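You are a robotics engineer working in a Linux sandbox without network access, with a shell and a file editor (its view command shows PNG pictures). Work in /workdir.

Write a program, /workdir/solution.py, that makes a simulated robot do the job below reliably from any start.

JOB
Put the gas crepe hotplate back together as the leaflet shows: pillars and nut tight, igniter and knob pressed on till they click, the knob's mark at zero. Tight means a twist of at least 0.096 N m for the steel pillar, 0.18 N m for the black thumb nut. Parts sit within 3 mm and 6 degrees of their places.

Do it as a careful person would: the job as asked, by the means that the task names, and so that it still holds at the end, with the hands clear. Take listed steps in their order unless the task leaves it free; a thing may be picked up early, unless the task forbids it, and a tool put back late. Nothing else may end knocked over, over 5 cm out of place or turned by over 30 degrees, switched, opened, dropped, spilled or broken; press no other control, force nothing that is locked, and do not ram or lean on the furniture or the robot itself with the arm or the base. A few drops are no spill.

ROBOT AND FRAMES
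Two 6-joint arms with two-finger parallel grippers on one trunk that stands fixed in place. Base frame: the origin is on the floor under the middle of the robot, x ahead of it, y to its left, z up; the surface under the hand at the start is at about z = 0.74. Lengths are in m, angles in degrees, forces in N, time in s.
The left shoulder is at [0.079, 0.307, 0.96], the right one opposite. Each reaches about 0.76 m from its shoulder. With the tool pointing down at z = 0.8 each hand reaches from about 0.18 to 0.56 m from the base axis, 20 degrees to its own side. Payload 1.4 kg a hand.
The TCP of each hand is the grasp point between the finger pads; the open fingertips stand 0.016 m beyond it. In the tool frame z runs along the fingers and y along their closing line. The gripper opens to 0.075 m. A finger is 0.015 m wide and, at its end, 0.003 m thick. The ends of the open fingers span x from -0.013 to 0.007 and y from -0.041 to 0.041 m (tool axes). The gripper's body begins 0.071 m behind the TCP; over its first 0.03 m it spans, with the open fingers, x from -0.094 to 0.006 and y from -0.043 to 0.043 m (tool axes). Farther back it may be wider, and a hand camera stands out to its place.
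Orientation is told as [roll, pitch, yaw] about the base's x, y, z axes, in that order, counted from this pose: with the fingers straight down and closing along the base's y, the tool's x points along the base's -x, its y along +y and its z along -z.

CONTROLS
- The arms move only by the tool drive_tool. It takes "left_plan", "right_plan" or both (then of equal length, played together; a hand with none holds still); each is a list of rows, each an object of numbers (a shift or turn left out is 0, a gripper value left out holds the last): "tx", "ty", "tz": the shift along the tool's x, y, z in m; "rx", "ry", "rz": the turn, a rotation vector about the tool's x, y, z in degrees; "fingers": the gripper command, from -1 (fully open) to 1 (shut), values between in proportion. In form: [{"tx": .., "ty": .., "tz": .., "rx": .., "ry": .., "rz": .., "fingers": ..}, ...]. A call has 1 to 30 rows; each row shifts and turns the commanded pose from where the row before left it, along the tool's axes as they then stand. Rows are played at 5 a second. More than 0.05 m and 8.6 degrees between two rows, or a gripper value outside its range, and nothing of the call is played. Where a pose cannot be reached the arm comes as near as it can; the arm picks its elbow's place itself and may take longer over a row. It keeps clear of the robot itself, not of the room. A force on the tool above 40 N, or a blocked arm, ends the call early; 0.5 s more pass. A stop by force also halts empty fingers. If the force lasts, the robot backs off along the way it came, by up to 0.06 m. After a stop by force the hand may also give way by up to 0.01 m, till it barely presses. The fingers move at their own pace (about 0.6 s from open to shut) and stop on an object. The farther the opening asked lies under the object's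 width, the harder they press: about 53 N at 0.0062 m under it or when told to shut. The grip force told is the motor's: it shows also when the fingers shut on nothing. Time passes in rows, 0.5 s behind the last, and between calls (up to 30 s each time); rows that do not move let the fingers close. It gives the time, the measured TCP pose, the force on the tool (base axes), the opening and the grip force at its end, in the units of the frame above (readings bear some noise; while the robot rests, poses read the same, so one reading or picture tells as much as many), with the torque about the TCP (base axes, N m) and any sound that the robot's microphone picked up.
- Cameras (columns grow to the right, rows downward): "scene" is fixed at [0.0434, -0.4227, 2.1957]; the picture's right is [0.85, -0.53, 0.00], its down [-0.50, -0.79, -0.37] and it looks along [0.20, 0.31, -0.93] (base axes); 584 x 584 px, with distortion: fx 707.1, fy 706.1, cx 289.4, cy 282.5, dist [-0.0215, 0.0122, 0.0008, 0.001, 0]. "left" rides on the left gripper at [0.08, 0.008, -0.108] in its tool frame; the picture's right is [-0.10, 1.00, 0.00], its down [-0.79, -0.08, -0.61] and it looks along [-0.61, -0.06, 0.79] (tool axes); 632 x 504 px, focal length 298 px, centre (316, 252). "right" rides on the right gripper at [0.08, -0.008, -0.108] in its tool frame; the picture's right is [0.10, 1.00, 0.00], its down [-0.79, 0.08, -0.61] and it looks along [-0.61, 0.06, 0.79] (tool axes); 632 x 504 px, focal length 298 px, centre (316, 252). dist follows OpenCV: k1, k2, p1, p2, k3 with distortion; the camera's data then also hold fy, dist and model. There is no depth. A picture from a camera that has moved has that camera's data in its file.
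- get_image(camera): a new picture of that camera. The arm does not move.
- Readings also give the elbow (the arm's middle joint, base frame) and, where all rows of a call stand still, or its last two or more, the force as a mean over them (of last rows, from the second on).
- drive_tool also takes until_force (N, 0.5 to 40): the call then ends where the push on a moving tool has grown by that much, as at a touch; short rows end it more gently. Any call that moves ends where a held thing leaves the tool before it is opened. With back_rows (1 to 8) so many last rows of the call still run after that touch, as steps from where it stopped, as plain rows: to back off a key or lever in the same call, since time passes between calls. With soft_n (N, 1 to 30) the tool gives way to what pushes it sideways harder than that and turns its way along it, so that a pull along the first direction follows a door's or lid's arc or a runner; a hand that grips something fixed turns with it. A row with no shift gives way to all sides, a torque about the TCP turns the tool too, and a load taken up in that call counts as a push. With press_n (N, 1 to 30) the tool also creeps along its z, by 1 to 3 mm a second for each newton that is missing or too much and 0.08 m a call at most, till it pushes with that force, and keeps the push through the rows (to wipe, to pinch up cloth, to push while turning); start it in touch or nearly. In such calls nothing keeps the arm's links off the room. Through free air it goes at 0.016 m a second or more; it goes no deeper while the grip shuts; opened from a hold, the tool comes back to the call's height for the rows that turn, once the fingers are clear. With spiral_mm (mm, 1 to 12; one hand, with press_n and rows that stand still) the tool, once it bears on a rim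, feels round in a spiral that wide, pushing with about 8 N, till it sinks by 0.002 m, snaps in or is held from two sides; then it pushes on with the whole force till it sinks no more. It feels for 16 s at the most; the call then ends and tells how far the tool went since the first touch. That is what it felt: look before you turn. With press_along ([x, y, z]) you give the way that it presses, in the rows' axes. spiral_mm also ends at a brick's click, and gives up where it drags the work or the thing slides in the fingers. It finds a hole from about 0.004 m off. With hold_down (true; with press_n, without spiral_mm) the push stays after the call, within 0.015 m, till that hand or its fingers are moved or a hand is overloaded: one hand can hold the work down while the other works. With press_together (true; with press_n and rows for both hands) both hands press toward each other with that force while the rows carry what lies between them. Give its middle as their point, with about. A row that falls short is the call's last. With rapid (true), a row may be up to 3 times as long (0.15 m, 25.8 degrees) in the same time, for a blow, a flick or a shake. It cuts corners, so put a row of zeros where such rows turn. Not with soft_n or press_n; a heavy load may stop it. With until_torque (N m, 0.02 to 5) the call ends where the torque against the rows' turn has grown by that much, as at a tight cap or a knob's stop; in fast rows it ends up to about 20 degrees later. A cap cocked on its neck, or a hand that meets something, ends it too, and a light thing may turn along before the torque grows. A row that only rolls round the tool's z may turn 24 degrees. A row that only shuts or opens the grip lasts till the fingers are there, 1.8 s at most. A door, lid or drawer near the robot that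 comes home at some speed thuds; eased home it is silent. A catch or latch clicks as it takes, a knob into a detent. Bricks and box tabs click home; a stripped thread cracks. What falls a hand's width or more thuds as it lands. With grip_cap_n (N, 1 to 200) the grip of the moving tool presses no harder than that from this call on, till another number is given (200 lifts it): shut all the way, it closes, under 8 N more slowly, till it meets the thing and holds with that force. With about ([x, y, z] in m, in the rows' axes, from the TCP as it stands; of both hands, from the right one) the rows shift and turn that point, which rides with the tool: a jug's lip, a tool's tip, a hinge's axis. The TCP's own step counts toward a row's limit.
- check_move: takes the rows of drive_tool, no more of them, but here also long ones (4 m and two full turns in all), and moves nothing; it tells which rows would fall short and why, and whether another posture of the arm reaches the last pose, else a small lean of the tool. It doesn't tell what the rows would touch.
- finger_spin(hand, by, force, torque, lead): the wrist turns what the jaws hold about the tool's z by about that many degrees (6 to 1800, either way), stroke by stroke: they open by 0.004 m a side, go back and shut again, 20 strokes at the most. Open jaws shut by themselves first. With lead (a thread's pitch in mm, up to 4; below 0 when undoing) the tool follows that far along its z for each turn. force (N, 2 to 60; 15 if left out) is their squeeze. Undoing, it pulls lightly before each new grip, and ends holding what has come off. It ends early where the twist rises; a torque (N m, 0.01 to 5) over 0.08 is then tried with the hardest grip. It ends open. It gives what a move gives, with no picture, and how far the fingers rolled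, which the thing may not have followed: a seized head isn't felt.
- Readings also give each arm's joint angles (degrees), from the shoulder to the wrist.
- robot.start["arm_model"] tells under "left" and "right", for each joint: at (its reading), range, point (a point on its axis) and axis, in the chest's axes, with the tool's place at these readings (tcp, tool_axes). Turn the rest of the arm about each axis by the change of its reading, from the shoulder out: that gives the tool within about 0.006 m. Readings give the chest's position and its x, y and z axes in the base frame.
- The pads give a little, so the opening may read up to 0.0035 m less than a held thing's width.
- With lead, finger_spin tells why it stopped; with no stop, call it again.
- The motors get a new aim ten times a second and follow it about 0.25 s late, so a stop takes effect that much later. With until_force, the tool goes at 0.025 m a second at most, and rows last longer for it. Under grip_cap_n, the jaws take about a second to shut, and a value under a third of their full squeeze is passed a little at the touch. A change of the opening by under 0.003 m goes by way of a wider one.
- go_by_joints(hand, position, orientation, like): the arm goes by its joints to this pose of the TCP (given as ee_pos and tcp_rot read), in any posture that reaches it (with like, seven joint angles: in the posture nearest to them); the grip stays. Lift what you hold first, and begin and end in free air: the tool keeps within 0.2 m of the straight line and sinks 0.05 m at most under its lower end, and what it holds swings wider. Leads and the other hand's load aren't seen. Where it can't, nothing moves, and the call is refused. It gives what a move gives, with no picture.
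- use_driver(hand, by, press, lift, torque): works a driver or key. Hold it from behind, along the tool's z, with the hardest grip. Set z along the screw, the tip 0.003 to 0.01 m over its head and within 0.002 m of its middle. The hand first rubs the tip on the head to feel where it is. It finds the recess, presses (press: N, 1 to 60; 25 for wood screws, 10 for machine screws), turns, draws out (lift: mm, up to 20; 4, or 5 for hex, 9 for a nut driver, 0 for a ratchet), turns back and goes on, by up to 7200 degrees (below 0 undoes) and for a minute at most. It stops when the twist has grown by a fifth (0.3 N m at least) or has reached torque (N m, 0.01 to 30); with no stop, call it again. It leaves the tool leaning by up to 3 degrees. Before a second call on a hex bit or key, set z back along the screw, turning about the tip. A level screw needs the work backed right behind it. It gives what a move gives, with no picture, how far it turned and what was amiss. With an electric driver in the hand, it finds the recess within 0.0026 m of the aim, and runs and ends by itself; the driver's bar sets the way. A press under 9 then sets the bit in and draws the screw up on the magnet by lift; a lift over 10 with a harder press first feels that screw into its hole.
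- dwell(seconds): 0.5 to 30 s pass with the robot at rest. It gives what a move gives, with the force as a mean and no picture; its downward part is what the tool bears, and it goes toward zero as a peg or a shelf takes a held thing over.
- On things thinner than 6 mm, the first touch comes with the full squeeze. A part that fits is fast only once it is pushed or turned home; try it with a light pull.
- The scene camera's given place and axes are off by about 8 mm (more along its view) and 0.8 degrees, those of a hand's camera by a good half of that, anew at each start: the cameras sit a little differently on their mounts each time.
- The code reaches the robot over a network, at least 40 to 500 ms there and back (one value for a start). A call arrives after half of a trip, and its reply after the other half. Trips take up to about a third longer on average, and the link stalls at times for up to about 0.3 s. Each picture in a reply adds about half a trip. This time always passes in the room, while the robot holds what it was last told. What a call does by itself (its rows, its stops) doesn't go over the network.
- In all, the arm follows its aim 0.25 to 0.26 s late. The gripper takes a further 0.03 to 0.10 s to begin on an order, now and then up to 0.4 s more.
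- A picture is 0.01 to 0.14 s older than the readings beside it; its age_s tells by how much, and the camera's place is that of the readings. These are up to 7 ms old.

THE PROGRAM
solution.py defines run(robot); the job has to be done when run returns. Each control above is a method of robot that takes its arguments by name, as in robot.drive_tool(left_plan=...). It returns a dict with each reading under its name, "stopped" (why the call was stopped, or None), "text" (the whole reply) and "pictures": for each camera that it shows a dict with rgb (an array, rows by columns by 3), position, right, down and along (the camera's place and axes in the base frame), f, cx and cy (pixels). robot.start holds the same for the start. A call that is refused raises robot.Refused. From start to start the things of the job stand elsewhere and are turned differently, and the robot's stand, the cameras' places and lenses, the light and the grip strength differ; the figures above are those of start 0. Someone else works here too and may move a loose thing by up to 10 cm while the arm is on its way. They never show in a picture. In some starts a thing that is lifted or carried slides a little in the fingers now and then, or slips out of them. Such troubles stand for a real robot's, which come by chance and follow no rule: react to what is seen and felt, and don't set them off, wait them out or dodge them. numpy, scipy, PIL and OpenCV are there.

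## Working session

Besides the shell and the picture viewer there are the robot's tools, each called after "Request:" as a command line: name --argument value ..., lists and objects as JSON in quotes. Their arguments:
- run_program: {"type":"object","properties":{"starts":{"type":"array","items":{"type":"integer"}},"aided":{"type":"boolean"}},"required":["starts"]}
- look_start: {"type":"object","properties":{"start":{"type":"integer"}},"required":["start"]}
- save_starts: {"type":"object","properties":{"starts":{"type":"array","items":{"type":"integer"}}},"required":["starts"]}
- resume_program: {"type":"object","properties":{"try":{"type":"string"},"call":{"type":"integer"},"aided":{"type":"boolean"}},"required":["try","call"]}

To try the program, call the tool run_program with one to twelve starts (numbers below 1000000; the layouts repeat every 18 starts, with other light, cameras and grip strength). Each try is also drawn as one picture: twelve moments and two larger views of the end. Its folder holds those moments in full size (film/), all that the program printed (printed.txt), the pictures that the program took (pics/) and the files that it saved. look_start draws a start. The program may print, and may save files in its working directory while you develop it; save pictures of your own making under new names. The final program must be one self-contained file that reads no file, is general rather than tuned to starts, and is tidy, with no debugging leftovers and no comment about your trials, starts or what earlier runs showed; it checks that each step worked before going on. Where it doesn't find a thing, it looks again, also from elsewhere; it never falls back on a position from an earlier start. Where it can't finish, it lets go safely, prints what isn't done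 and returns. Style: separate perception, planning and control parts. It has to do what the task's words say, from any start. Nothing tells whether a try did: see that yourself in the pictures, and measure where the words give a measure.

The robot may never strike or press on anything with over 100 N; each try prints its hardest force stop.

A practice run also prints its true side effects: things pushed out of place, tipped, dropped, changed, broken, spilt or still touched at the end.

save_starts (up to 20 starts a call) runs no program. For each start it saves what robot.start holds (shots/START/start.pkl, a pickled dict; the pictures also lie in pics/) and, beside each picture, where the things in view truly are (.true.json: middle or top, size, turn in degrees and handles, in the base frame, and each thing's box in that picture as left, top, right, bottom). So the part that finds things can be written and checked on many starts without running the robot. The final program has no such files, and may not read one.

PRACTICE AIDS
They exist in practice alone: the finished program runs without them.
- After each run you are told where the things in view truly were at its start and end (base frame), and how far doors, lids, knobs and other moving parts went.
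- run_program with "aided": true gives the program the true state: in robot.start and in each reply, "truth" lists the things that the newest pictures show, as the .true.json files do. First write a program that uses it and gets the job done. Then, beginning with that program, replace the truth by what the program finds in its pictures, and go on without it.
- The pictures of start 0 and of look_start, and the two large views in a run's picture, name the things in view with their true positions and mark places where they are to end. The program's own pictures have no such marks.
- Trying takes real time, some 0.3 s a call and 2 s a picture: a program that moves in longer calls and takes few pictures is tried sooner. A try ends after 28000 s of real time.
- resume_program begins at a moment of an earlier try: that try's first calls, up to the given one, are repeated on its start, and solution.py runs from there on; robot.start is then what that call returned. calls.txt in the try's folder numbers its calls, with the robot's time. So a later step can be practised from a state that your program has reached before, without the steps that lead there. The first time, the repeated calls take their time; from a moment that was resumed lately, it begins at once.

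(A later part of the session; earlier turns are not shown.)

```bash
cd /workdir/runs; cp /tmp/final_027.py /workdir/solution.py; for s in 1011 1010; do echo "=== $s"; cut -c1-230 030_start$s/trace.txt; done
```

```text
=== 1011
13 18s learn 0 5 5 
13 18s calibrate left 5 [ 0.1  0.  -0.1 -1.  -0.8  1.2 -0.5  0.1  0.1 -0.1  0.4  0.2 -5.6 -0.4 -0.4  0.2] 
46 79s learn 0 5 5 
46 79s calibrate right 5 [-0.5 -0.2  0.3 -0.2 -1.8  3.7  2.1 -3.4  0.1  0.1  1.4  2.7  2.  -0.   0.8  0.3] 
68 116s chart 18 ['steel pillar'] 
73 133s chart 18 ['gas knob', 'steel pillar'] 
81 154s chart 18 [] 
89 177s ends [66.64, -10.67] [96.64, -10.67] [317.8 270.9 750.8] [-1. -0.  0.] 
89 177s examine  87.36494069855426 #1
89 177s examine  87.36494069855426 #2
89 177s examine  87.36494069855426 #3
89 177s examine  87.36494069855426 #4
89 177s survey 18 table 740.4 [548.4  26.3 740.4] -0.0 lea 0.47 pla 0.69 shi 0.54 bur 0.80 boa 0.61 sle 0.53 nut 0.67 kno 0.53 ign 0.63 pil 0.48 pil 0.47 pil 0.45 cap 0.77 cap 0.71 cap 0.62 cap 0.58 cap 0.53 cap 0.52 
89 177s far [('copper sleeve', 0.736)] 
89 177s == copper sleeve right False drag cost 13.8 lean 57/57 [753.9 -55.  740.4] [702.  -73.3 740.4] 
92 195s watch 0.94/48 [ 1.8 -1.1  0.3  0.   0.   0. ]  #5
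95 200s watch 0.94/46 [ 0.2  1.3 -0.7  0.1  0.   0. ]  #6
99 212s down [-1.1  0.8  0.4  0.1  0.1  0. ] q [16.3 88.2 30.3  3.9 88.  84.3] 
100 214s drag from [-0.5  1.1 -0.2 -0.   0.3  0.2] [-3.5, -1.3, 4.0] 
101 214s pic #7
102 219s drag to [-59.7 -19.2 -18.5  -1.    2.4   0.1] [-51.9 -18.3   0. ] [1.5, 0.7, 0.8] 
103 219s pic #8
116 241s search copper sleeve 6 [738.9 -58.9 740.4] 0.0  
116 241s == copper sleeve right False drag cost 12.2 lean 57/57 [738.9 -58.9 740.4] [687.1 -77.3 740.4] 
118 252s watch 0.30/46 [ 3.1 -1.2 -0.6  0.  -0.   0. ]  #9
118 252s !! a copper sleeve is not where it was 
145 294s fallen [741.6 -59.6 752.1] T83 c0.50 s0.41 m0.29 
145 294s fallen [742.8 -58.6 748.9] T91 c0.49 s0.42 m0.29 
145 294s fallen [732.  -61.3 755.5] T85 c0.48 s0.49 m0.34 
145 294s fallen [734.3 -61.7 754.7] T86 c0.48 s0.40 m0.28 
145 294s fallen [743.7 -58.8 737.5] T14 c0.46 s0.19 m0.13 
145 294s fallen [730.7 -61.9 756.8] T84 c0.44 s0.46 m0.31 
145 294s fallen [728.4 -62.9 758.7] T85 c0.44 s0.44 m0.29 
145 294s fallen [725.8 -64.2 749.5] T13 c0.43 s0.17 m0.11 
145 294s fallen [745.3 -56.8 747.4] T10 c0.40 s0.60 m0.38 
145 294s fallen [744.7 -57.  747.9] T9 c0.38 s0.60 m0.37 
145 294s fallen [709.1 -73.8 775.5] T89 c0.35 s0.33 m0.20 
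145 294s fallen [706.1 -72.2 776.7] T85 c0.35 s0.27 m0.16 
145 294s fallen [711.4 -70.  770.2] T14 c0.33 s0.26 m0.15 
145 294s fallen [690.6 -77.6 784.3] T10 c0.26 s0.18 m0.09 
145 294s fallen [655.2 -90.5 816. ] T80 c0.21 s0.13 m0.06 
145 294s fallen [652.7 -91.4 818. ] T80 c0.21 s0.12 m0.06 
153 307s confirm [740.3 -58.9 750.9] 17.243782142409113 0.5821892215359595  #10
153 307s search copper sleeve 11 [741.3 -56.1 741.4] 17.243782142409113  
153 307s == copper sleeve right False drag cost 12.6 lean 59/59 [741.3 -56.1 741.4] [702.2 -94.8 741.4] 
156 320s watch 0.32/46 [-4.   1.5 -0.6 -0.1  0.5  6.8]  #11
156 320s !! a copper sleeve is not where it was 
161 328s retake [-0.2 -0.4 -0.2] [-0.  -0.3  0.6 -0.4 -0.  -0.1] 
185 363s fallen [742.  -59.3 751. ] T83 c0.50 s0.40 m0.28 
185 363s fallen [740.7 -59.6 750.5] T93 c0.49 s0.41 m0.29 
185 363s fallen [732.8 -62.1 744.9] T18 c0.47 s0.17 m0.12 
185 363s fallen [730.7 -62.8 757.5] T81 c0.44 s0.39 m0.26 
185 363s fallen [731.4 -62.6 757.1] T81 c0.44 s0.40 m0.27 
185 363s fallen [722.7 -65.8 752.8] T15 c0.43 s0.19 m0.12 
185 363s fallen [747.9 -56.2 745.4] T11 c0.39 s0.65 m0.41 
185 363s fallen [745.9 -56.4 746.9] T9 c0.38 s0.61 m0.38 
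185 363s fallen [717.9 -68.  768.4] T85 c0.35 s0.28 m0.17 
185 363s fallen [701.4 -77.4 783.4] T91 c0.34 s0.32 m0.19 
185 363s fallen [701.6 -75.1 779.9] T20 c0.33 s0.23 m0.13 
185 363s fallen [666.2 -88.6 800.5] T22 c0.25 s0.11 m0.06 
185 363s fallen [677.3 -86.8 803. ] T103 c0.20 s0.18 m0.08 
185 363s fallen [669.9 -86.  807.2] T77 c0.20 s0.14 m0.06 
185 363s fallen [656.3 -91.1 807.3] T14 c0.19 s0.10 m0.04 
193 375s confirm [740.5 -59.1 751. ] 17.395053481068473 0.614971865778384  #12
193 375s search copper sleeve 11 [740.9 -56.1 741.5] 17.395053481068473  
193 375s == copper sleeve right False drag cost 15.5 lean 57/57 [740.9 -56.1 741.5] [701.8 -94.8 741.5] 
195 385s watch 0.33/46 [-3.6 -1.3 -0.2 -0.1  0.1  1.5]  #13
195 385s !! a copper sleeve is not where it was 
222 427s fallen [735.8 -59.7 752.5] T85 c0.49 s0.50 m0.35 
222 427s fallen [742.8 -59.1 751.6] T81 c0.49 s0.44 m0.31 
222 427s fallen [729.9 -62.4 747.5] T11 c0.46 s0.18 m0.12 
222 427s fallen [730.1 -62.5 757.2] T82 c0.44 s0.43 m0.28 
222 427s fallen [729.9 -62.5 757.3] T83 c0.44 s0.43 m0.28 
222 427s fallen [745.7 -56.8 746.7] T20 c0.43 s0.62 m0.41 
222 427s fallen [745.8 -56.7 746.7] T18 c0.40 s0.62 m0.39 
222 427s fallen [744.5 -57.  747.8] T8 c0.38 s0.61 m0.37 
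222 427s fallen [741.3 -58.  750.1] T95 c0.35 s0.64 m0.38 
222 427s fallen [741.  -58.1 750.4] T96 c0.34 s0.64 m0.38 
222 427s fallen [711.2 -70.2 771.7] T16 c0.32 s0.26 m0.15 
222 427s fallen [680.  -79.9 790.9] T86 c0.26 s0.16 m0.08 
222 427s fallen [690.1 -78.3 786.7] T100 c0.26 s0.21 m0.11 
222 427s fallen [658.  -90.1 805.2] T8 c0.25 s0.08 m0.04 
222 427s fallen [655.4 -93.2 810.8] T21 c0.19 s0.09 m0.04 
222 427s fallen [654.4 -94.4 820.1] T100 c0.16 s0.12 m0.05 
230 440s confirm [740.  -58.5 751.5] 24.404171112097917 0.6394833470438863  #14
230 440s search copper sleeve 11 [743.4 -56.3 742.4] 24.404171112097917  
254 476s fallen [740.9 -58.4 749.5] T88 c0.49 s0.46 m0.32 
254 476s fallen [740.5 -58.5 749.8] T88 c0.49 s0.47 m0.33 
254 476s fallen [732.8 -60.9 745.1] T8 c0.47 s0.20 m0.14 
254 476s fallen [731.1 -62.5 756.9] T82 c0.44 s0.38 m0.25 
254 476s fallen [733.8 -60.6 754.5] T85 c0.44 s0.47 m0.31 
254 476s fallen [746.  -57.2 746.8] T16 c0.42 s0.59 m0.39 
254 476s fallen [745.9 -57.1 746.8] T14 c0.39 s0.61 m0.38 
254 476s fallen [745.  -57.  750.4] T0 c0.38 s0.59 m0.36 
254 476s fallen [703.2 -73.4 778.2] T98 c0.34 s0.23 m0.13 
254 476s fallen [695.9 -79.3 787.4] T97 c0.34 s0.32 m0.18 
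254 476s fallen [710.7 -71.  772.6] T14 c0.32 s0.29 m0.16 
254 476s fallen [691.9 -77.  783.9] T7 c0.25 s0.17 m0.08 
254 476s fallen [689.9 -81.6 792.4] T102 c0.20 s0.29 m0.13 
254 476s fallen [669.6 -85.4 807.6] T78 c0.20 s0.17 m0.08 
254 476s fallen [665.1 -87.1 801.6] T4 c0.19 s0.08 m0.04 
262 489s confirm [740.9 -58.3 750.3] 17.14716789393847 0.5906388314215691  #15
262 489s search copper sleeve 11 [743.  -56.2 740.8] 17.14716789393847  
286 525s fallen [744.  -58.4 750.5] T83 c0.48 s0.42 m0.29 
286 525s fallen [737.2 -59.7 751.5] T89 c0.48 s0.42 m0.29 
286 525s fallen [726.7 -64.4 751.2] T18 c0.45 s0.18 m0.12 
286 525s fallen [728.4 -63.2 758.8] T83 c0.44 s0.39 m0.26 
286 525s fallen [731.5 -61.2 756.2] T83 c0.44 s0.45 m0.30 
286 525s fallen [744.7 -57.6 747.6] T21 c0.43 s0.57 m0.37 
286 525s fallen [745.7 -56.8 746.8] T19 c0.40 s0.61 m0.39 
286 525s fallen [744.5 -57.1 747.7] T14 c0.38 s0.59 m0.36 
286 525s fallen [701.5 -73.5 780.5] T87 c0.34 s0.20 m0.12 
286 525s fallen [727.  -64.7 760.3] T92 c0.34 s0.41 m0.24 
286 525s fallen [714.9 -68.1 768. ] T10 c0.33 s0.26 m0.15 
286 525s fallen [673.9 -82.5 796.3] T6 c0.26 s0.11 m0.05 
286 525s fallen [687.  -82.8 794.8] T100 c0.21 s0.25 m0.11 
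286 525s fallen [667.5 -86.3 809.7] T78 c0.21 s0.14 m0.06 
286 525s fallen [665.2 -88.  810. ] T11 c0.20 s0.11 m0.05 
286 525s fallen [650.1 -94.4 822.3] T8 c0.16 s0.09 m0.04 
294 538s confirm [739.1 -58.5 751.7] 23.887608640405308 0.6361685421155847  #16
294 538s search copper sleeve 11 [742.4 -56.1 742.6] 23.887608640405308  
294 538s !! no copper sleeve is within reach 
294 538s !! GIVE UP Missing('no copper sleeve is within reach') 
=== 1010
13 17s learn 0 5 5 
13 17s calibrate left 5 [ 1.5  0.  -0.2 -3.2  1.4 -1.   2.2 -2.5 -0.2  0.2 -6.1  3.1  8.  -0.5  0.6  0.1] 
46 72s learn 0 3 5 
46 72s learn 1 2 5 
46 72s learn 2 1 5 
46 72s learn 3 4 5 
46 72s calibrate right 5 [-1.3  0.2  0.2 -1.   1.9  1.1  1.2  9.4 -0.3  0.   8.3 -0.8 -6.   0.2  1.2  0.1] 
48 78s retake [-0.4 -0.6 -0.4] [-0.  -0.3  0.6 -0.3  0.  -0. ] 
70 113s chart 9 [] 
116 202s chart 9 ['steel pillar', 'brass flame cap'] 
170 311s chart 9 ['gas knob'] 
170 311s survey 9 table 738.9 [680.8  -0.6 738.9] -4.3 lea 0.60 pla 0.66 bur 0.28 boa 0.50 kno 0.37 pil 0.51 ign 0.47 pil 0.44 pil 0.43 
170 311s == body right 3.121495719443786 [-38.5 -14.    0. ] 
172 326s sight True [ 3.3 -6.3 -1.5 -1.6  0.1 -0.2] 
175 332s sight True [ 4.2 -4.6 -1.5 -1.6  0.  -0.2] 
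178 341s down [ 1.8  1.4  5.4  0.1 -0.4  0.1] q [26.6 69.2 46.3 13.  86.3 -0. ] 
178 341s !! the fingers do not get round a centre post 
187 353s body 3 3 [677.2  -0.4 738.5] -4.098272276591018 
187 353s == body right 5.3016008026264085 [-38.5 -14.    0. ] 
189 357s sight True [ 1.8 -8.8  0.5 -0.7 -0.7 -0.4] 
191 360s sight True [ 1.  -7.4 -0.3 -0.6 -0.7 -0.2] 
193 366s down [-0.5  0.1 -1.4 -0.2 -0.2 -0.2] q [ 21.1  75.5  37.1  17.8  58.3 -22.8] 
194 368s grip 12.8 52.9 
195 370s slide 3.0 0.18 [-6.7 -3.3 -0.2  1.8 -1.1 -1.3] [6.0, 2.5, 1.5] 
196 372s slide 4.5 0.40 [-14.1  -8.8  -0.7   1.7  -0.8  -1.7] [5.8, 1.9, -0.5] 
197 374s slide 6.0 0.61 [-21.7 -14.   -0.9   1.7  -0.5  -2.1] [7.0, 2.1, -0.4] 
198 376s slide 7.5 0.85 [-29.9 -19.2  -1.2   1.2   0.   -2.1] [13.1, 3.6, -1.1] 
199 378s slide 9.0 0.92 [-32.7 -20.3  -2.4   0.8   0.6  -2.1] [5.7, -0.4, 0.4] 
200 380s slide 10.5 0.93 [-33.  -20.6  -2.4   0.6   0.8  -1.8] [12.2, 2.5, -0.1] 
201 382s slide 12.0 0.98 [-35.  -21.2  -2.9   0.7   0.9  -1.6] [11.5, 1.5, 0.8] 
211 402s body 3 3 [646.4 -22.8 738.3] -13.406863345391846 
211 402s far [] 
211 402s == plate left 6.86258848957994 True 
214 411s watch 0.78/83 [-4.6  0.4  0.7  0.1 -0.1  1.1]  #1
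216 414s watch 0.68/87 [ 1.4 -1.1 -1.4 -0.2  0.1 -0. ]  #2
219 423s down [ 3.8 -0.1  4.2  0.1 -0.8 -0.1] q [-13.2  67.3  59.6  11.3  72.1  -1.4] 
219 423s !! GIVE UP Setback('the fingers do not get round a baking plate') 
```

```bash
cd /workdir/runs; for s in 1003 1021 1039 1004; do echo "=== $s"; cut -c1-200 030_start$s/trace.txt; done
```

```text
=== 1003
5 6s retake [ 0.3 -0.6  0.7] [ 0.   0.2 -0.6  0.4 -0.   0. ] 
15 24s learn 0 5 5 
15 24s calibrate left 5 [ 0.1 -0.1  0.4  0.6  0.9  2.3  0.4 -0.2 -0.  -0.1  6.1  0.9 -2.1 -0.   0.3  0.2] 
40 79s retake [0.2 0.5 0.1] [ 0.   0.4 -0.8  0.4 -0.   0. ] 
50 99s learn 0 4 5 
50 99s calibrate right 5 [ 0.7  0.4 -0.2  3.6  3.2 -0.7  2.5 -2.   0.1  0.1 -4.3  3.  14.6 -0.3  0.3  0. ] 
68 141s retake [ 2.5 -0.4  3.5] [ 0.   0.4 -1.3  0.4  0.1  0. ] 
74 150s chart 17 ['copper sleeve', 'brass flame cap', 'brass flame cap'] 
132 285s chart 18 [] 
132 285s survey 18 table 739.5 [546.5 -90.  739.5] 1.2 lea 0.60 pla 0.85 shi 0.43 bur 0.36 boa 0.57 sle 0.58 nut 0.59 kno 0.58 pil 0.63 pil 0.56 ign 0.49 pil 0.42 cap 0.77 cap 0.70 cap 0.54 cap 0.51 c
132 285s == body left 2.2212247942757184 [-26.4  31.4   0. ] 
135 307s sight True [ 1.   1.   0.4  0.1 -0.1  0. ] 
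138 314s sight True [ 1.2  1.2 -0.2  0.  -0.1  0. ] 
142 328s down [-0.7 -0.1 -0.   0.   0.2 -0.1] q [ 37.   65.3  47.8  29.   81.9 -10.6] 
143 329s grip 12.6 50.2 
144 331s slide 3.0 0.06 [-0.   3.2  0.1 -2.  -2.3  0.1] [8.6, -7.7, 0.7] 
145 334s slide 4.5 0.11 [-1.7  4.5 -1.1 -2.4 -2.6  0.2] [8.7, -8.0, -0.8] 
146 336s slide 6.0 0.16 [-2.4  6.3 -1.3 -2.2 -2.5  0.4] [9.0, -9.0, 0.3] 
147 339s slide 7.5 0.29 [-6.1 10.6 -1.  -1.7 -2.   0.8] [11.7, -10.5, 0.4] 
148 341s slide 9.0 0.45 [-9.7 15.9 -1.9 -1.7 -1.6  0.7] [7.5, -8.2, -1.1] 
149 344s slide 10.5 0.66 [-14.8  23.2  -1.9  -1.2  -1.4   0.5] [9.5, -10.8, 0.6] 
150 346s slide 12.0 0.92 [-21.1  31.5  -1.9  -0.4  -0.6   0.8] [9.6, -9.0, 0.5] 
151 348s slide 13.5 1.01 [-23.6  34.2  -1.9   0.2  -0.    1. ] [11.7, -10.4, -1.2] 
161 372s body 3 3 [525.4 -61.4 739.7] 7.526649974471752 
161 372s far [('black thumb nut', 0.729)] 
161 372s == black thumb nut right False drag cost 11.1 lean 60/60 [ 776.3 -164.7  739.5] [ 731.6 -196.7  739.5] 
164 386s watch 0.80/44 [-2.9 -0.3 -0.3 -0.   0.   0. ]  #1
167 393s watch 0.84/42 [-0.6  0.3 -0.8  0.   0.1 -0. ]  #2
171 407s down [ 0.2 -0.3  0.3 -0.1 -0.3 -0.1] q [  9.6  84.3  42.4 -10.2  69.9 -99.4] 
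172 409s drag from [-0.7 -0.8 -0.9  0.1  0.2 -0.1] [-10.2, -1.7, 6.0] 
173 409s retake [0.2 1.1 1.1] [ 0.1 -0.  -0.2  0.3  0.1 -0.1] 
175 411s pic #3
176 418s drag to [-45.6 -26.1   2.1   0.2  -0.6   0.9] [-44.7 -32.1   0. ] [3.9, 1.3, 2.1] 
177 418s pic #4
190 447s retake [-0.5  0.5 -1.5] [ 0.   0.1  0.1  0.  -0.   0.1] 
192 449s search black thumb nut 6 [ 736.4 -185.7  739.7] 0.0  
200 463s ends [66.92, -10.88] [71.92, -10.88] [ 734.  -188.1  747.4] [-0.  0.  1.] 
200 463s examine  0.019332324406020018 #5
200 463s examine  0.019332324406020018 #6
200 463s examine  0.019332324406020018 #7
200 463s examine  0.019332324406020018 #8
200 463s == pick right 6.818183732802828 [ 734.  -188.1  739.4] 
202 470s watch 0.91/40 [ 0.3  1.8  0.3 -0.   0.  -0. ]  #9
204 474s watch 0.74/40 [-0.  -1.  -0.4 -0.1 -0.1 -0. ]  #10
205 479s down [-0.4  0.1 -1.  -0.   0.3  0. ] q [ 8.9 73.7 48.9  3.  86.5  0.4] 
206 479s centre 0.68/38 [-0.  -0.1  0.1  0.   0.1 -0. ] #11
207 481s grip 25.8 37.4 
208 481s in hand 0.79|0.79/21 [-0.2  0.3  0.2 -0.3  1.7  0.1]  apart 0.0 rise 0.2 #12
209 484s lifted [-0.8  0.7 -7.2 -0.1  0.4  0.1] [-0.3, -0.2, -1.2] 
211 491s in hand 0.77|0.77/21 [ 0.   0.   0.  -0.1  0.1 -0. ]  apart 0.0 rise 0.0 #13
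213 495s in hand 0.83|0.83/21 [-0.1  0.   0.  -0.1  0.2 -0. ]  apart 0.0 rise 0.0 #14
216 504s over [-0.3  0.1  4.4  0.2  0.2  0.1] q [-31.8  35.4 127.9 -31.   55.5 -27.8] 
217 507s lower -4.6 [ 2.1 -1.6  2.3 -0.2 -0.9 -0.1]  
218 509s bear [ 0.8 -0.2  1.4 -0.1 -0.2 -0.1]  
221 515s == plate left 1.5221460031778165 True 
224 523s watch 0.77/96 [ 0.3  1.1  0.3  0.   0.  -1.1]  #15
226 527s watch 0.76/94 [ 0.2  0.9  0.  -0.  -0.1 -0. ]  #16
229 538s down [ 0.7  0.6  1.4  0.1 -0.  -0. ] q [-5.7 61.8 61.2 32.6 75.  -8.2] 
230 538s centre 0.68/81 [ 0.1 -0.4 -0.  -0.   0.   0.2] #17
231 540s grip 5.6 49.9 
232 540s in hand 0.87|0.87/57 [-1.7  0.2 -1.6  0.7  0.3 -0.5]  apart 0.0 rise -1.6 #18
235 549s lifted [-0.7 -3.9 -5.1 -0.7  0.7 -0.2] [4.6, 1.4, -8.7] 
237 553s in hand 0.91|0.91/58 [ 0.9  0.7 -2.6  1.1 -0.5  0.3]  apart 0.0 rise -2.6 #19
239 557s in hand 0.85|0.85/58 [ 0.4 -0.  -0.2  0.  -0.1  0.2]  apart 0.0 rise -0.2 #20
241 564s over [-0.2  0.3  2.9 -0.1 -0.   0.1] q [-6.2 61.5 61.1 33.4 73.6 -7. ] 
242 566s lower -6.1 [ 1.9  0.9  3.5 -0.2 -0.3  0.3]  
243 568s bear [ 0.2  2.   2.4  0.3  0.1 -0. ]  
=== 1021
13 19s learn 0 5 5 
13 19s calibrate left 5 [ 0.  -0.3  0.5  0.6  0.8  2.3  1.  -0.2 -0.  -0.  -6.7 -1.9 10.   0.4 -0.1 -0.2] 
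46 79s learn 0 5 5 
46 79s calibrate right 5 [ 0.6  0.6 -0.2  3.8  2.9 -0.6  3.9 -0.5 -0.  -0.  -4.7  0.1 -1.7  0.2 -0.7 -0.1] 
68 120s chart 18 [] 
68 120s survey 18 table 739.7 [546.2 -91.1 739.7] 1.1 lea 0.54 pla 0.78 shi 0.46 bur 0.53 boa 0.57 sle 0.53 nut 0.71 kno 0.47 pil 0.57 pil 0.53 ign 0.52 pil 0.51 cap 0.72 cap 0.70 cap 0.67 cap 0.63 ca
68 120s == body left 2.2097295278494253 [-26.4  31.4   0. ] 
71 141s retake [ 0.7  1.3 -0.4] [-0.2 -0.2  0.4 -0.2 -0.1 -0. ] 
73 142s sight True [ 0.8  1.2 -0.7  0.1 -0.   0. ] 
75 145s sight True [ 0.9  1.1 -0.7  0.1  0.   0. ] 
77 152s down [-0.3 -0.5  0.1 -0.1  0.2 -0.2] q [ 36.9  65.5  47.6  28.9  81.6 -10.9] 
78 153s grip 12.6 50.1 
79 155s slide 3.0 0.06 [-0.6  2.7 -0.8 -2.  -2.3  0. ] [8.2, -7.7, -0.6] 
80 157s slide 4.5 0.10 [-1.7  4.1 -1.4 -2.2 -2.5  0.2] [12.5, -11.3, 0.1] 
81 159s slide 6.0 0.17 [-3.   6.6 -1.8 -2.2 -2.2  0.3] [6.7, -7.1, -0.2] 
82 162s slide 7.5 0.28 [-5.8 10.1 -2.2 -1.8 -1.8  0.5] [7.8, -7.9, -0.1] 
83 164s slide 9.0 0.44 [-9.5 15.4 -2.3 -1.6 -1.7  0.4] [10.0, -9.4, -0.8] 
84 166s slide 10.5 0.69 [-15.3  23.9  -2.3  -1.1  -1.3   1. ] [9.2, -10.9, -0.1] 
85 168s slide 12.0 0.96 [-21.9  33.   -3.   -0.5  -0.4   1. ] [6.5, -8.6, -0.2] 
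95 188s body 3 3 [525.7 -63.8 739.5] 8.672610693110755 
95 188s far [('black thumb nut', 0.73)] 
95 188s == black thumb nut right False drag cost 11.1 lean 60/60 [ 777.8 -166.5  739.7] [ 733.  -198.5  739.7] 
98 201s retake [ 1.  -0.2  0.9] [-0.   0.3 -0.8  0.5 -0.1 -0. ] 
100 203s watch 0.89/42 [-2.8  0.3 -1.  -0.  -0.   0. ]  #1
102 206s watch 0.84/40 [-0.3  0.1 -1.1  0.   0.   0. ]  #2
104 212s down [-0.1  0.3  2.1  0.1 -0.1  0.3] q [  9.4  84.2  42.1  -9.9  69.4 -99.7] 
105 214s drag from [-1.3 -0.6 -1.8 -0.1  0.8 -0.3] [0.2, 0.4, 4.0] 
106 214s pic #3
107 220s drag to [-44.  -26.6   1.3   0.1  -0.7   0.7] [-44.8 -32.    0. ] [2.4, 1.6, 2.4] 
108 220s pic #4
113 231s retake [-0.3 -0.2  0.2] [ 0.  -0.4  0.7 -0.5  0.  -0.1] 
117 236s search black thumb nut 3 [ 741.7 -187.6  739.5] 0.0  
125 247s ends [57.66, 8.93] [62.66, 8.93] [ 739.3 -189.2  747.1] [ 0. -0.  1.] 
125 247s examine  0.08499902548432386 #5
125 247s examine  0.08499902548432386 #6
125 247s examine  0.08499902548432386 #7
125 247s examine  0.08499902548432386 #8
125 247s == pick right 6.777075938719923 [ 739.3 -189.2  739.1] 
127 254s watch 0.88/40 [-1.   2.  -1.3 -0.   0.1  0. ]  #9
129 257s watch 0.91/40 [ 0.3 -0.2 -0.7 -0.  -0.  -0. ]  #10
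130 260s down [-0.6  0.4  0.3 -0.2  0.2  0.1] q [ 8.9 74.9 46.3  4.2 86.5  0.1] 
131 260s centre 0.74/40 [ 0.3 -0.2 -0.3  0.1 -0.1 -0. ] #11
132 262s grip 25.8 38.1 
133 262s in hand 0.79|0.79/23 [ 0.2 -0.3  0.1 -0.2 -0.4 -0. ]  apart 0.0 rise 0.1 #12
134 264s lifted [-0.6 -1.6 -5.   0.   0.4 -0.1] [-11.0, -1.0, 0.3] 
136 271s in hand 0.77|0.77/23 [-0.2  0.1  0.  -0.   0.4  0. ]  apart 0.0 rise 0.0 #13
138 274s in hand 0.73|0.73/23 [-0.2 -0.  -0.  -0.2  0.4  0. ]  apart 0.0 rise -0.0 #14
139 277s over [ 0.5  0.2  4.8  0.1 -0.3  0. ] q [-31.3  34.6 127.2 -28.8  56.9 -28.5] 
140 279s lower -4.2 [ 3.7 -2.3  1.2 -0.4 -0.6 -0.3]  
141 281s bear [ 1.1 -1.7  0.3 -0.6 -0.1 -0. ]  
144 286s == plate left 1.5221460031778165 True 
147 294s watch 0.77/91 [-1.   2.4  0.6  0.2 -0.1  0.4]  #15
149 297s watch 0.73/89 [-0.2 -0.2 -0.4 -0.   0.  -0.1]  #16
152 306s down [ 0.9 -1.1  2.  -0.2  0.   0.1] q [-5.6 60.7 63.2 31.5 75.3 -7.1] 
153 306s centre 0.67/81 [-0.1 -0.4 -0.  -0.   0.   0. ] #17
154 308s grip 5.4 49.7 
155 308s in hand 0.77|0.77/54 [-2.2  0.2 -0.3  0.2  0.4 -0.7]  apart 0.0 rise -0.3 #18
158 315s lifted [-1.4 -1.6 -6.7 -0.8  0.5  0.2] [7.6, 0.5, -8.9] 
160 320s in hand 0.74|0.74/57 [ 1.8  1.2 -4.2  1.9 -1.1  0.5]  apart 0.0 rise -4.2 #19
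162 323s in hand 0.74|0.74/57 [ 0.9 -0.1 -0.3  0.1 -0.3  0.3]  apart 0.0 rise -0.3 #20
163 326s over [ 0.3  0.2  5.7 -0.  -0.3  0. ] q [-6.3 62.4 58.5 35.6 72.7 -7.6] 
164 328s lower -3.3 [ 1.8 -1.1  3.3 -0.3  0.   0.2]  
165 329s bear [ 0.6  2.2  2.1  0.5 -0.1  0.1]  
=== 1039
13 19s learn 0 5 5 
13 19s calibrate left 5 [ 0.1 -0.3  0.5  0.7  0.8  1.7  0.8 -0.3 -0.  -0.1  7.1 -0.8 -6.1 -0.   0.3  0.2] 
46 81s learn 0 5 5 
46 81s calibrate right 5 [ 0.8  0.2 -0.2  4.1  3.1  0.   3.5 -2.2  0.3  0.2  3.7 -1.8 -0.8 -0.   0.4  0.4] 
68 122s chart 17 ['brass flame cap', 'brass flame cap', 'brass flame cap'] 
126 237s chart 18 ['copper sleeve'] 
128 250s retake [-0.6  0.2 -0.3] [ 0.  -0.3  0.6 -0.4 -0.   0.1] 
132 255s chart 18 ['brass flame cap'] 
132 255s survey 18 table 742.3 [544.6 -92.4 742.3] 0.3 lea 0.60 pla 0.81 shi 0.42 bur 0.39 boa 0.48 sle 0.47 kno 0.76 nut 0.60 pil 0.71 ign 0.65 pil 0.60 pil 0.59 cap 0.66 cap 0.64 cap 0.54 cap 0.50 c
132 255s == body left 2.174082528932212 [-26.4  31.4   0. ] 
135 276s sight True [-0.4  0.5 -0.8  0.1  0.   0. ] 
137 280s sight True [-0.3  0.1 -0.7 -0.   0.   0. ] 
139 286s down [ 0.2  0.1 -1.1  0.2  0.1  0.1] q [ 36.8  66.   46.6  29.6  81.8 -10.6] 
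140 287s grip 12.9 50.2 
141 290s slide 3.0 0.06 [-0.6  2.8 -0.6 -2.3 -2.6  0.1] [8.3, -7.1, -0.7] 
142 292s slide 4.5 0.10 [-1.8  3.7 -1.8 -2.3 -2.7  0.3] [7.7, -8.0, -0.5] 
143 294s slide 6.0 0.14 [-2.8  5.3 -1.5 -2.2 -2.5  0.6] [10.8, -10.1, 0.1] 
144 296s slide 7.5 0.27 [-6.   9.5 -0.9 -1.8 -2.1  0.7] [15.1, -13.6, -0.2] 
145 298s slide 9.0 0.46 [-10.4  16.1  -1.9  -1.4  -1.5   0.7] [10.0, -10.5, -0.3] 
146 300s slide 10.5 0.71 [-16.2  24.2  -2.4  -0.9  -1.1   0.4] [8.6, -9.4, 0.9] 
147 302s slide 12.0 0.95 [-22.   32.4  -2.2  -0.   -0.5   0.6] [10.3, -9.9, -0.4] 
157 323s body 3 3 [525.  -66.1 741.9] 6.58380653241818 
157 323s far [('black thumb nut', 0.725)] 
157 323s == black thumb nut right False drag cost 11.0 lean 57/57 [ 772.6 -167.9  742.3] [ 727.9 -199.8  742.3] 
160 337s watch 0.84/40 [ 2.2  6.  -0.7 -0.   0.   0. ]  #1
162 340s watch 0.80/40 [ 0.9  0.2 -0.5 -0.  -0.1  0. ]  #2
164 346s down [-0.1 -0.1 -0.6 -0.1 -0.1 -0.4] q [  10.    86.8   34.3   -1.7   71.4 -100.7] 
165 348s drag from [-2.1 -1.1 -3.2 -0.2  0.9 -0.1] [-4.3, -0.3, 4.1] 
166 348s pic #3
167 354s drag to [-44.2 -26.4  -0.2   0.5  -0.4   1. ] [-44.8 -31.9   0. ] [2.0, 1.7, 1.8] 
168 354s pic #4
175 369s search black thumb nut 3 [ 743.  -187.8  741.9] 0.0  
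177 373s retake [0.4 0.2 1.5] [ 0.  -0.  -0.2  0.1 -0.1  0. ] 
185 384s ends [69.27, 12.97] [74.27, 12.97] [ 742.1 -187.3  748.4] [0. 0. 1.] 
185 384s examine  0.0826293492582584 #5
185 384s examine  0.0826293492582584 #6
185 384s examine  0.0826293492582584 #7
185 384s examine  0.0826293492582584 #8
185 384s == pick right 6.895559204238939 [ 742.1 -187.3  740.4] 
187 390s retake [ 0.2 -1.4 -0.5] [-0.1  0.1 -0.2  0.2 -0.1 -0. ] 
189 391s watch 0.93/40 [ 1.6  2.9  0.8 -0.   0.  -0. ]  #9
192 397s watch 0.81/40 [ 0.4  0.5 -1.1  0.   0.  -0. ]  #10
195 407s down [-0.4 -1.2 -1.3  0.1  0.   0. ] q [ 8.8 77.4 41.3  6.4 86.7 -0.3] 
196 407s centre 0.51/38 [ 0.6 -0.  -0.6  0.   0.  -0. ] #11
197 408s grip 25.5 39.6 
198 408s in hand 0.08|0.68/22 [ 0.  -0.2 -2.4  0.2 -1.1 -0. ] SLID apart 5.5 rise -2.4 #12
199 410s lifted [-1.2  0.5 -8.4 -0.1  0.8  0.1] [12.7, 3.2, -3.0] 
201 417s in hand 0.52|0.74/24 [-0.5 -0.3 -0.8 -0.   6.  -0.1] SLID apart 3.9 rise -0.8 #13
204 423s in hand 0.81|0.81/24 [ 0.5 -0.  -0.1  0.   0.3  0. ]  apart 0.0 rise -0.1 #14
205 426s over [-0.4 -0.   3.8 -0.1  0.3  0. ] q [-18.   33.9 138.3 -51.5  97.9   6.6] 
206 428s lower -5.2 [ 2.6 -0.5  0.1 -0.3 -0.6 -0.1]  
207 430s bear [ 1.  -0.6 -0.4  0.1 -0.2  0.1]  
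210 436s == plate left 1.5221460031778165 True 
213 444s watch 0.79/103 [-0.3  2.4 -0.7 -0.1  0.1  0.1]  #15
215 447s watch 0.78/94 [ 0.6 -1.1  0.2 -0.   0.  -0.1]  #16
218 456s down [ 1.   0.7  2.5  0.  -0.1  0. ] q [-5.7 61.6 61.3 32.6 75.1 -6.9] 
219 456s centre 0.74/86 [ 0.4  0.  -0.   0.   0.  -0. ] #17
220 458s grip 5.4 49.7 
221 458s in hand 0.84|0.84/58 [-1.2 -0.1 -0.4  0.2  0.6 -0.3]  apart 0.0 rise -0.4 #18
224 466s lifted [ 0.4 -0.8 -3.9 -0.7 -0.1  0.2] [9.3, 0.6, -8.1] 
226 470s in hand 0.82|0.82/59 [ 0.7  0.9 -2.7  1.3 -0.4 -0. ]  apart 0.0 rise -2.7 #19
228 473s in hand 0.74|0.74/61 [ 1.2 -0.1 -0.2  0.1 -0.3  0.4]  apart 0.0 rise -0.2 #20
229 476s over [-0.3 -0.2  3.9 -0.2  0.1  0. ] q [-6.1 61.3 60.9 33.6 73.4 -6.8] 
230 478s lower -5.1 [-0.1 -1.   1.5 -0.4  0.2  0.1]  
231 480s bear [-1.   1.   0.4  0.2  0.2  0.1]  
=== 1004
13 23s learn 0 5 5 
13 23s calibrate left 5 [-0.2 -0.1  0.3  2.3 -2.6 -0.9  3.8  0.1  0.  -0.  -0.1 -0.3  3.5  0.7  0.2  0. ] 
46 86s learn 0 5 5 
46 86s calibrate right 5 [ 0.1 -0.3  0.2  0.7  0.8 -3.2 -2.8 -0.9 -0.1 -0.1 -2.9 -2.2 -3.2  0.2  0.   0.1] 
68 126s chart 18 [] 
77 153s ends [10.09, 60.35] [10.09, 90.35] [282.5 389.5 751.9] [1.  0.1 0. ] 
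77 153s examine  90.45633694705172 #1
77 153s examine  90.45633694705172 #2
77 153s examine  90.45633694705172 #3
77 153s examine  90.45633694705172 #4
77 153s survey 18 table 740.8 [486.5  75.3 740.8] -2.5 lea 0.51 pla 0.66 shi 0.50 bur 0.73 boa 0.64 sle 0.61 kno 0.58 nut 0.58 ign 0.67 pil 0.62 pil 0.62 pil 0.60 cap 0.71 cap 0.64 cap 0.58 cap 0.51 c
77 153s far [] 
```

```bash
cd /workdir/runs; ls 030_start1010 030_start1010/pics | head -60; ls 030_start1011/dbg; cat ../dev/lg.py | head -60; cat ../src/d_calib.py
```

```text
030_start1010:
calls.txt
dbg
film
film.png
found.pkl
log.pkl
pics
printed.txt
solution.py
trace.txt

030_start1010/pics:
000_left.json
000_left.png
000_right.json
000_right.png
000_scene.json
000_scene.png
001_left.json
001_left.png
002_right.json
002_right.png
006_left.json
006_left.png
008_left.json
008_left.png
011_left.json
011_left.png
013_left.json
013_left.png
016_left.json
016_left.png
018_left.json
018_left.png
021_left.json
021_left.png
023_left.json
023_left.png
026_left.json
026_left.png
028_left.json
028_left.png
031_left.json
031_left.png
033_left.json
033_left.png
036_left.json
036_left.png
038_left.json
038_left.png
041_left.json
041_left.png
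043_left.json
043_left.png
047_right.json
047_right.png
050_right.json
050_right.png
052_right.json
001.jpg
002.jpg
003.jpg
004.jpg
005.jpg
006.jpg
007.jpg
008.jpg
009.jpg
010.jpg
011.jpg
012.jpg
013.jpg
014.jpg
015.jpg
016.jpg
import sys
from load import *
L=load(sys.argv[1],False); a,b=map(int,sys.argv[2].split('-')); h=sys.argv[3]
for n,name,kw,r,t in L:
    if a<=n<=b and name=='drive_tool':
        rows=kw.get(h+'_plan')
        if rows: print(n,'%.1f'%r['time_s'],len(rows),'q',r[h+'_joint angles'],'F',r[h+'_wrist_force'],r[h+'_moment'],'w %.1f'%(1000*r[h+'_width']),(r['stopped'] or '')[:60],r.get('heard',''))
# ======================================================================================
# Perception: calibration of arms and cameras, and the pose of the hotplate's body
# ======================================================================================

NOMINAL_TABLE = 0.74
ARM_SPREAD = [0.7, 0.4, 0.5, 2.4, 2.4, 2.5, 7.0, 3.0, 0.2, 0.2]
MOUNT_SPREAD = [4.0, 3.0, 5.0, 0.4, 0.4, 0.3]
PICTURE_SPREAD = np.array([0.55, 0.6, 0.4, 0.11, 0.11, 0.12])


class Calibration:
    """Least-squares estimate of each arm's errors and camera mount, of the table's
    height, and of the body's place. The body gets new unknowns whenever it may have moved.
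    Lengths in the state are in mm, angles in degrees."""

    SLOT = {"left": 0, "right": 16}
    TABLE = 32

    def __init__(self):
        self.reset()

    def reset(self):
        self.x = np.zeros(33)
        self.terms = []
        self.covariance = None
        self.body_slot = None
        self.bare = True
        spread = np.r_[ARM_SPREAD, MOUNT_SPREAD, ARM_SPREAD, MOUNT_SPREAD, 2.0]
        self.add(np.arange(33), lambda x: x / spread)

    def add(self, slots, residual):
        self.terms.append(SimpleNamespace(slots=np.asarray(slots), residual=residual, J=None, r=None))
        self.solve()

    def solve(self, afresh=False):
        """One Gauss-Newton step; terms keep their linearisation unless afresh."""
        H, b = np.zeros((len(self.x),) * 2), np.zeros(len(self.x))
        for term in self.terms:
            x = self.x[term.slots]
            if term.J is None or afresh:
                r = term.residual(x)
                term.J = np.stack([(term.residual(x + d) - r) / 0.01 for d in np.eye(len(x)) * 0.01], 1)
                term.r = r - term.J @ x
            H[np.ix_(term.slots, term.slots)] += term.J.T @ term.J
            b[term.slots] += term.J.T @ term.r
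        self.covariance = np.linalg.inv(H)
        self.x = -self.covariance @ b

    def arm_state(self, hand):
        return self.x[self.SLOT[hand]:self.SLOT[hand] + 16]

    def linkage(self, hand, drift=Pose()):
        return Linkage(hand, self.arm_state(hand)[:10], drift)

    def mount(self, hand):
        return MOUNT[hand].nudged(self.arm_state(hand)[10:])

    @property
    def table(self):
        return NOMINAL_TABLE + self.x[self.TABLE] / 1000

    @staticmethod
    def body_pose(table, place):
        return Pose([place[0] / 1000, place[1] / 1000, NOMINAL_TABLE + table / 1000], rot_z(place[2]))

    @property
    def body(self):
        return self.body_pose(self.x[self.TABLE], self.x[self.body_slot:self.body_slot + 3])

    def put_body(self, pose, shift, turn):
        """The body now stands near this pose, within shift mm and turn degrees."""
        mean = np.array([pose.p[0] * 1000, pose.p[1] * 1000, pose.yaw])
        self.body_slot = len(self.x)
        self.x = np.r_[self.x, mean]
        self.add(self.body_slot + np.arange(3), lambda x: (x - mean) / [shift, shift, turn])

    def loosen_body(self, shift, turn):
        """The body may have been nudged by about shift mm and turn degrees."""
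        old, self.body_slot = self.body_slot, len(self.x)
        self.x = np.r_[self.x, self.x[old:old + 3]]
        self.add(np.r_[old:old + 3, self.body_slot:self.body_slot + 3],
                 lambda x: (x[3:] - x[:3]) / [shift, shift, turn])

    def place_view(self, view):
        """Gives the view its calibrated camera pose and masks the robot's own parts."""
        view.mount = self.mount(view.hand)
        view.camera = self.linkage(view.hand).pose(view.q) @ view.mount
        view.clear[:] = 1
        cover_gripper(view, view.mount)
        cover_deck(view)
        return view

    def learn_mount(self, views):
        """Measures where the camera sits from the fingers' outline in views of one empty hand."""
        hand = views[0].hand
        for view in views:
            view.clear[:] = 1
        sights = [(view, lambda eye, w=view.opening: finger_outline(w), lambda x: MOUNT[hand].nudged(x).inv())
                  for view in views]
        guesses = [[x, y, z, 0, 0, 0] for x, y, z in itertools.product((-4, 4), (-3, 3), (-6, 6))]
        fits = [fit_edges(sights[:2], guess, 0, MOUNT_SPREAD, (16, 10, 6, 4, 2)) for guess in guesses]
        x, information, agree, count = fit_edges(sights, max(fits, key=lambda f: f[2])[0], 0, MOUNT_SPREAD, (4, 3, 2))
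        if agree > 0.6 * count:
            weights = self.weights(information, np.array([0.6, 0.4, 0.6, 0.3, 0.3, 0.2]))
            self.add(self.SLOT[hand] + np.arange(10, 16), lambda mount: weights @ (mount - x))
        for view in views:
            self.place_view(view)
        return agree > 0.6 * count

    @staticmethod
    def weights(information, noise):
        covariance = np.linalg.inv(information + np.eye(6) * 1e-4) + np.diag(noise ** 2)
        return np.linalg.cholesky(np.linalg.inv(covariance)).T

    def view_slots(self, hand):
        return np.r_[self.SLOT[hand]:self.SLOT[hand] + 16, self.TABLE, self.body_slot:self.body_slot + 3]

    def camera_on_body(self, hand, q, x):
        """The camera in the body's frame, drawn back to the stated TCP so that turns pivot there."""
        camera = Linkage(hand, x[:10]).pose(q) @ MOUNT[hand].nudged(x[10:16])
        return self.body_pose(x[16], x[17:]).inv() @ camera @ MOUNT[hand].inv()

    def expectation(self, view):
        """Where the view's camera should be on the body, and the covariance of that."""
        slots = self.view_slots(view.hand)
        x = self.x[slots]
        expected = self.camera_on_body(view.hand, view.q, x)
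        J = np.stack([self.camera_on_body(view.hand, view.q, x + d).minus(expected) / 0.01
                      for d in np.eye(len(x)) * 0.01], 1)
        return expected, J @ self.covariance[np.ix_(slots, slots)] @ J.T + np.diag(PICTURE_SPREAD ** 2)

    def sight_body(self, view, learn=True, slack=0.0, nudge=0.0):
        """Fits the body in a view and corrects the view's camera pose. Tells whether it fitted.

        Slack allows for a load on the arm, and nudge for a shift of the body on the table; both are in mm."""
        hand = view.hand
        expected, covariance = self.expectation(view)
        root = np.linalg.cholesky(covariance + np.diag([1, 1, 1, 0.1, 0.1, 0.1]) * slack ** 2 + np.diag([1, 1, 0.1, 0.005, 0.005, 0.15]) * nudge ** 2)

        def place(z):
            return (expected.nudged(root @ z) @ MOUNT[hand]).inv()

        def pan(eye):
            return pan_outline(eye, self.bare)

        def whole(eye):
            return pan(eye) + box_outline(eye)

        z, unit_spread = np.zeros(6), np.full(6, 1.5)
        rim = rim_outline().points[::10]
        doubt = max(np.abs(view.pixels(place(d).apply(rim)) - view.pixels(place(z).apply(rim))).mean() for d in np.eye(6))
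        if doubt > 2.0:
            z = self.search_body(view, place, pan, doubt)
        z, information, agree, count = fit_edges([(view, whole, place)], z, 0, unit_spread, (4, 3, 2, 2), 0.5)
        if agree < max(25 if self.bare or nudge else 13, 0.45 * count) or length(z) > 6:
            return False
        measured = expected.nudged(root @ z)
        if learn:
            inverse_root = np.linalg.inv(root)
            weights = self.weights(inverse_root.T @ information @ inverse_root, PICTURE_SPREAD)
            q = view.q
            self.add(self.view_slots(hand), lambda x: weights @ self.camera_on_body(hand, q, x).minus(measured))
        view.camera = self.body @ measured @ MOUNT[hand]
        return True

    def learn_views(self, views):
        """Learns from views of the body if four or more agree, and tells whether they did.

        The first view has the least to go by, so it is fitted anew at the end; if the others disagree, another goes first."""
        known = self.terms
        for first in range(len(views)):
            self.terms, fitted = list(known), []
            for view in (views[first:] + views[:first]) * 2:
                if view not in fitted and self.sight_body(self.place_view(view)):
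                    fitted.append(view)
                    self.solve(afresh=True)
            dbg("learn", first, len(fitted), len(views))  #DBG
            if len(fitted) >= 4:
                del self.terms[len(known)]
                self.solve(afresh=True)
                self.sight_body(self.place_view(fitted[0]))
                return True
            self.terms = known
            self.solve()
            self.solve(afresh=True)
        return False

    @staticmethod
    def search_body(view, place, pan, doubt):
        """A wide search: first the round pan, then its turn from the red box."""
        guesses = np.random.default_rng(0).normal(size=(int(np.clip(doubt ** 2 * 6, 100, 2500)), 6)) * 1.3
        eye = place(np.zeros(6)).inv().p
        width = 4 if doubt > 6 else 2
        scores = placement_scores(view, pan(eye) + box_outline(eye), [place(z) for z in guesses], width)
        reaches = (12, 8, 5, 3) if doubt > 6 else (6, 4, 3)
        fits = [fit_edges([(view, pan, place)], guesses[i], 0, np.full(6, 1.5), reaches) for i in np.argsort(-scores)[:4]]
        z, information = max(fits, key=lambda f: f[2] - 0.2 * f[0] @ f[0])[:2]
        loosest = np.linalg.eigh(information)[1][:, 0]
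        turns = [z + loosest * (t - z @ loosest) for t in np.linspace(-4, 4, 81)]
        box = box_outline(place(z).inv().p)
        scores = placement_scores(view, box, [place(t) for t in turns], 1.5) - np.linspace(-4, 4, 81) ** 2 * 0.004
        return turns[int(np.argmax(scores))]
```

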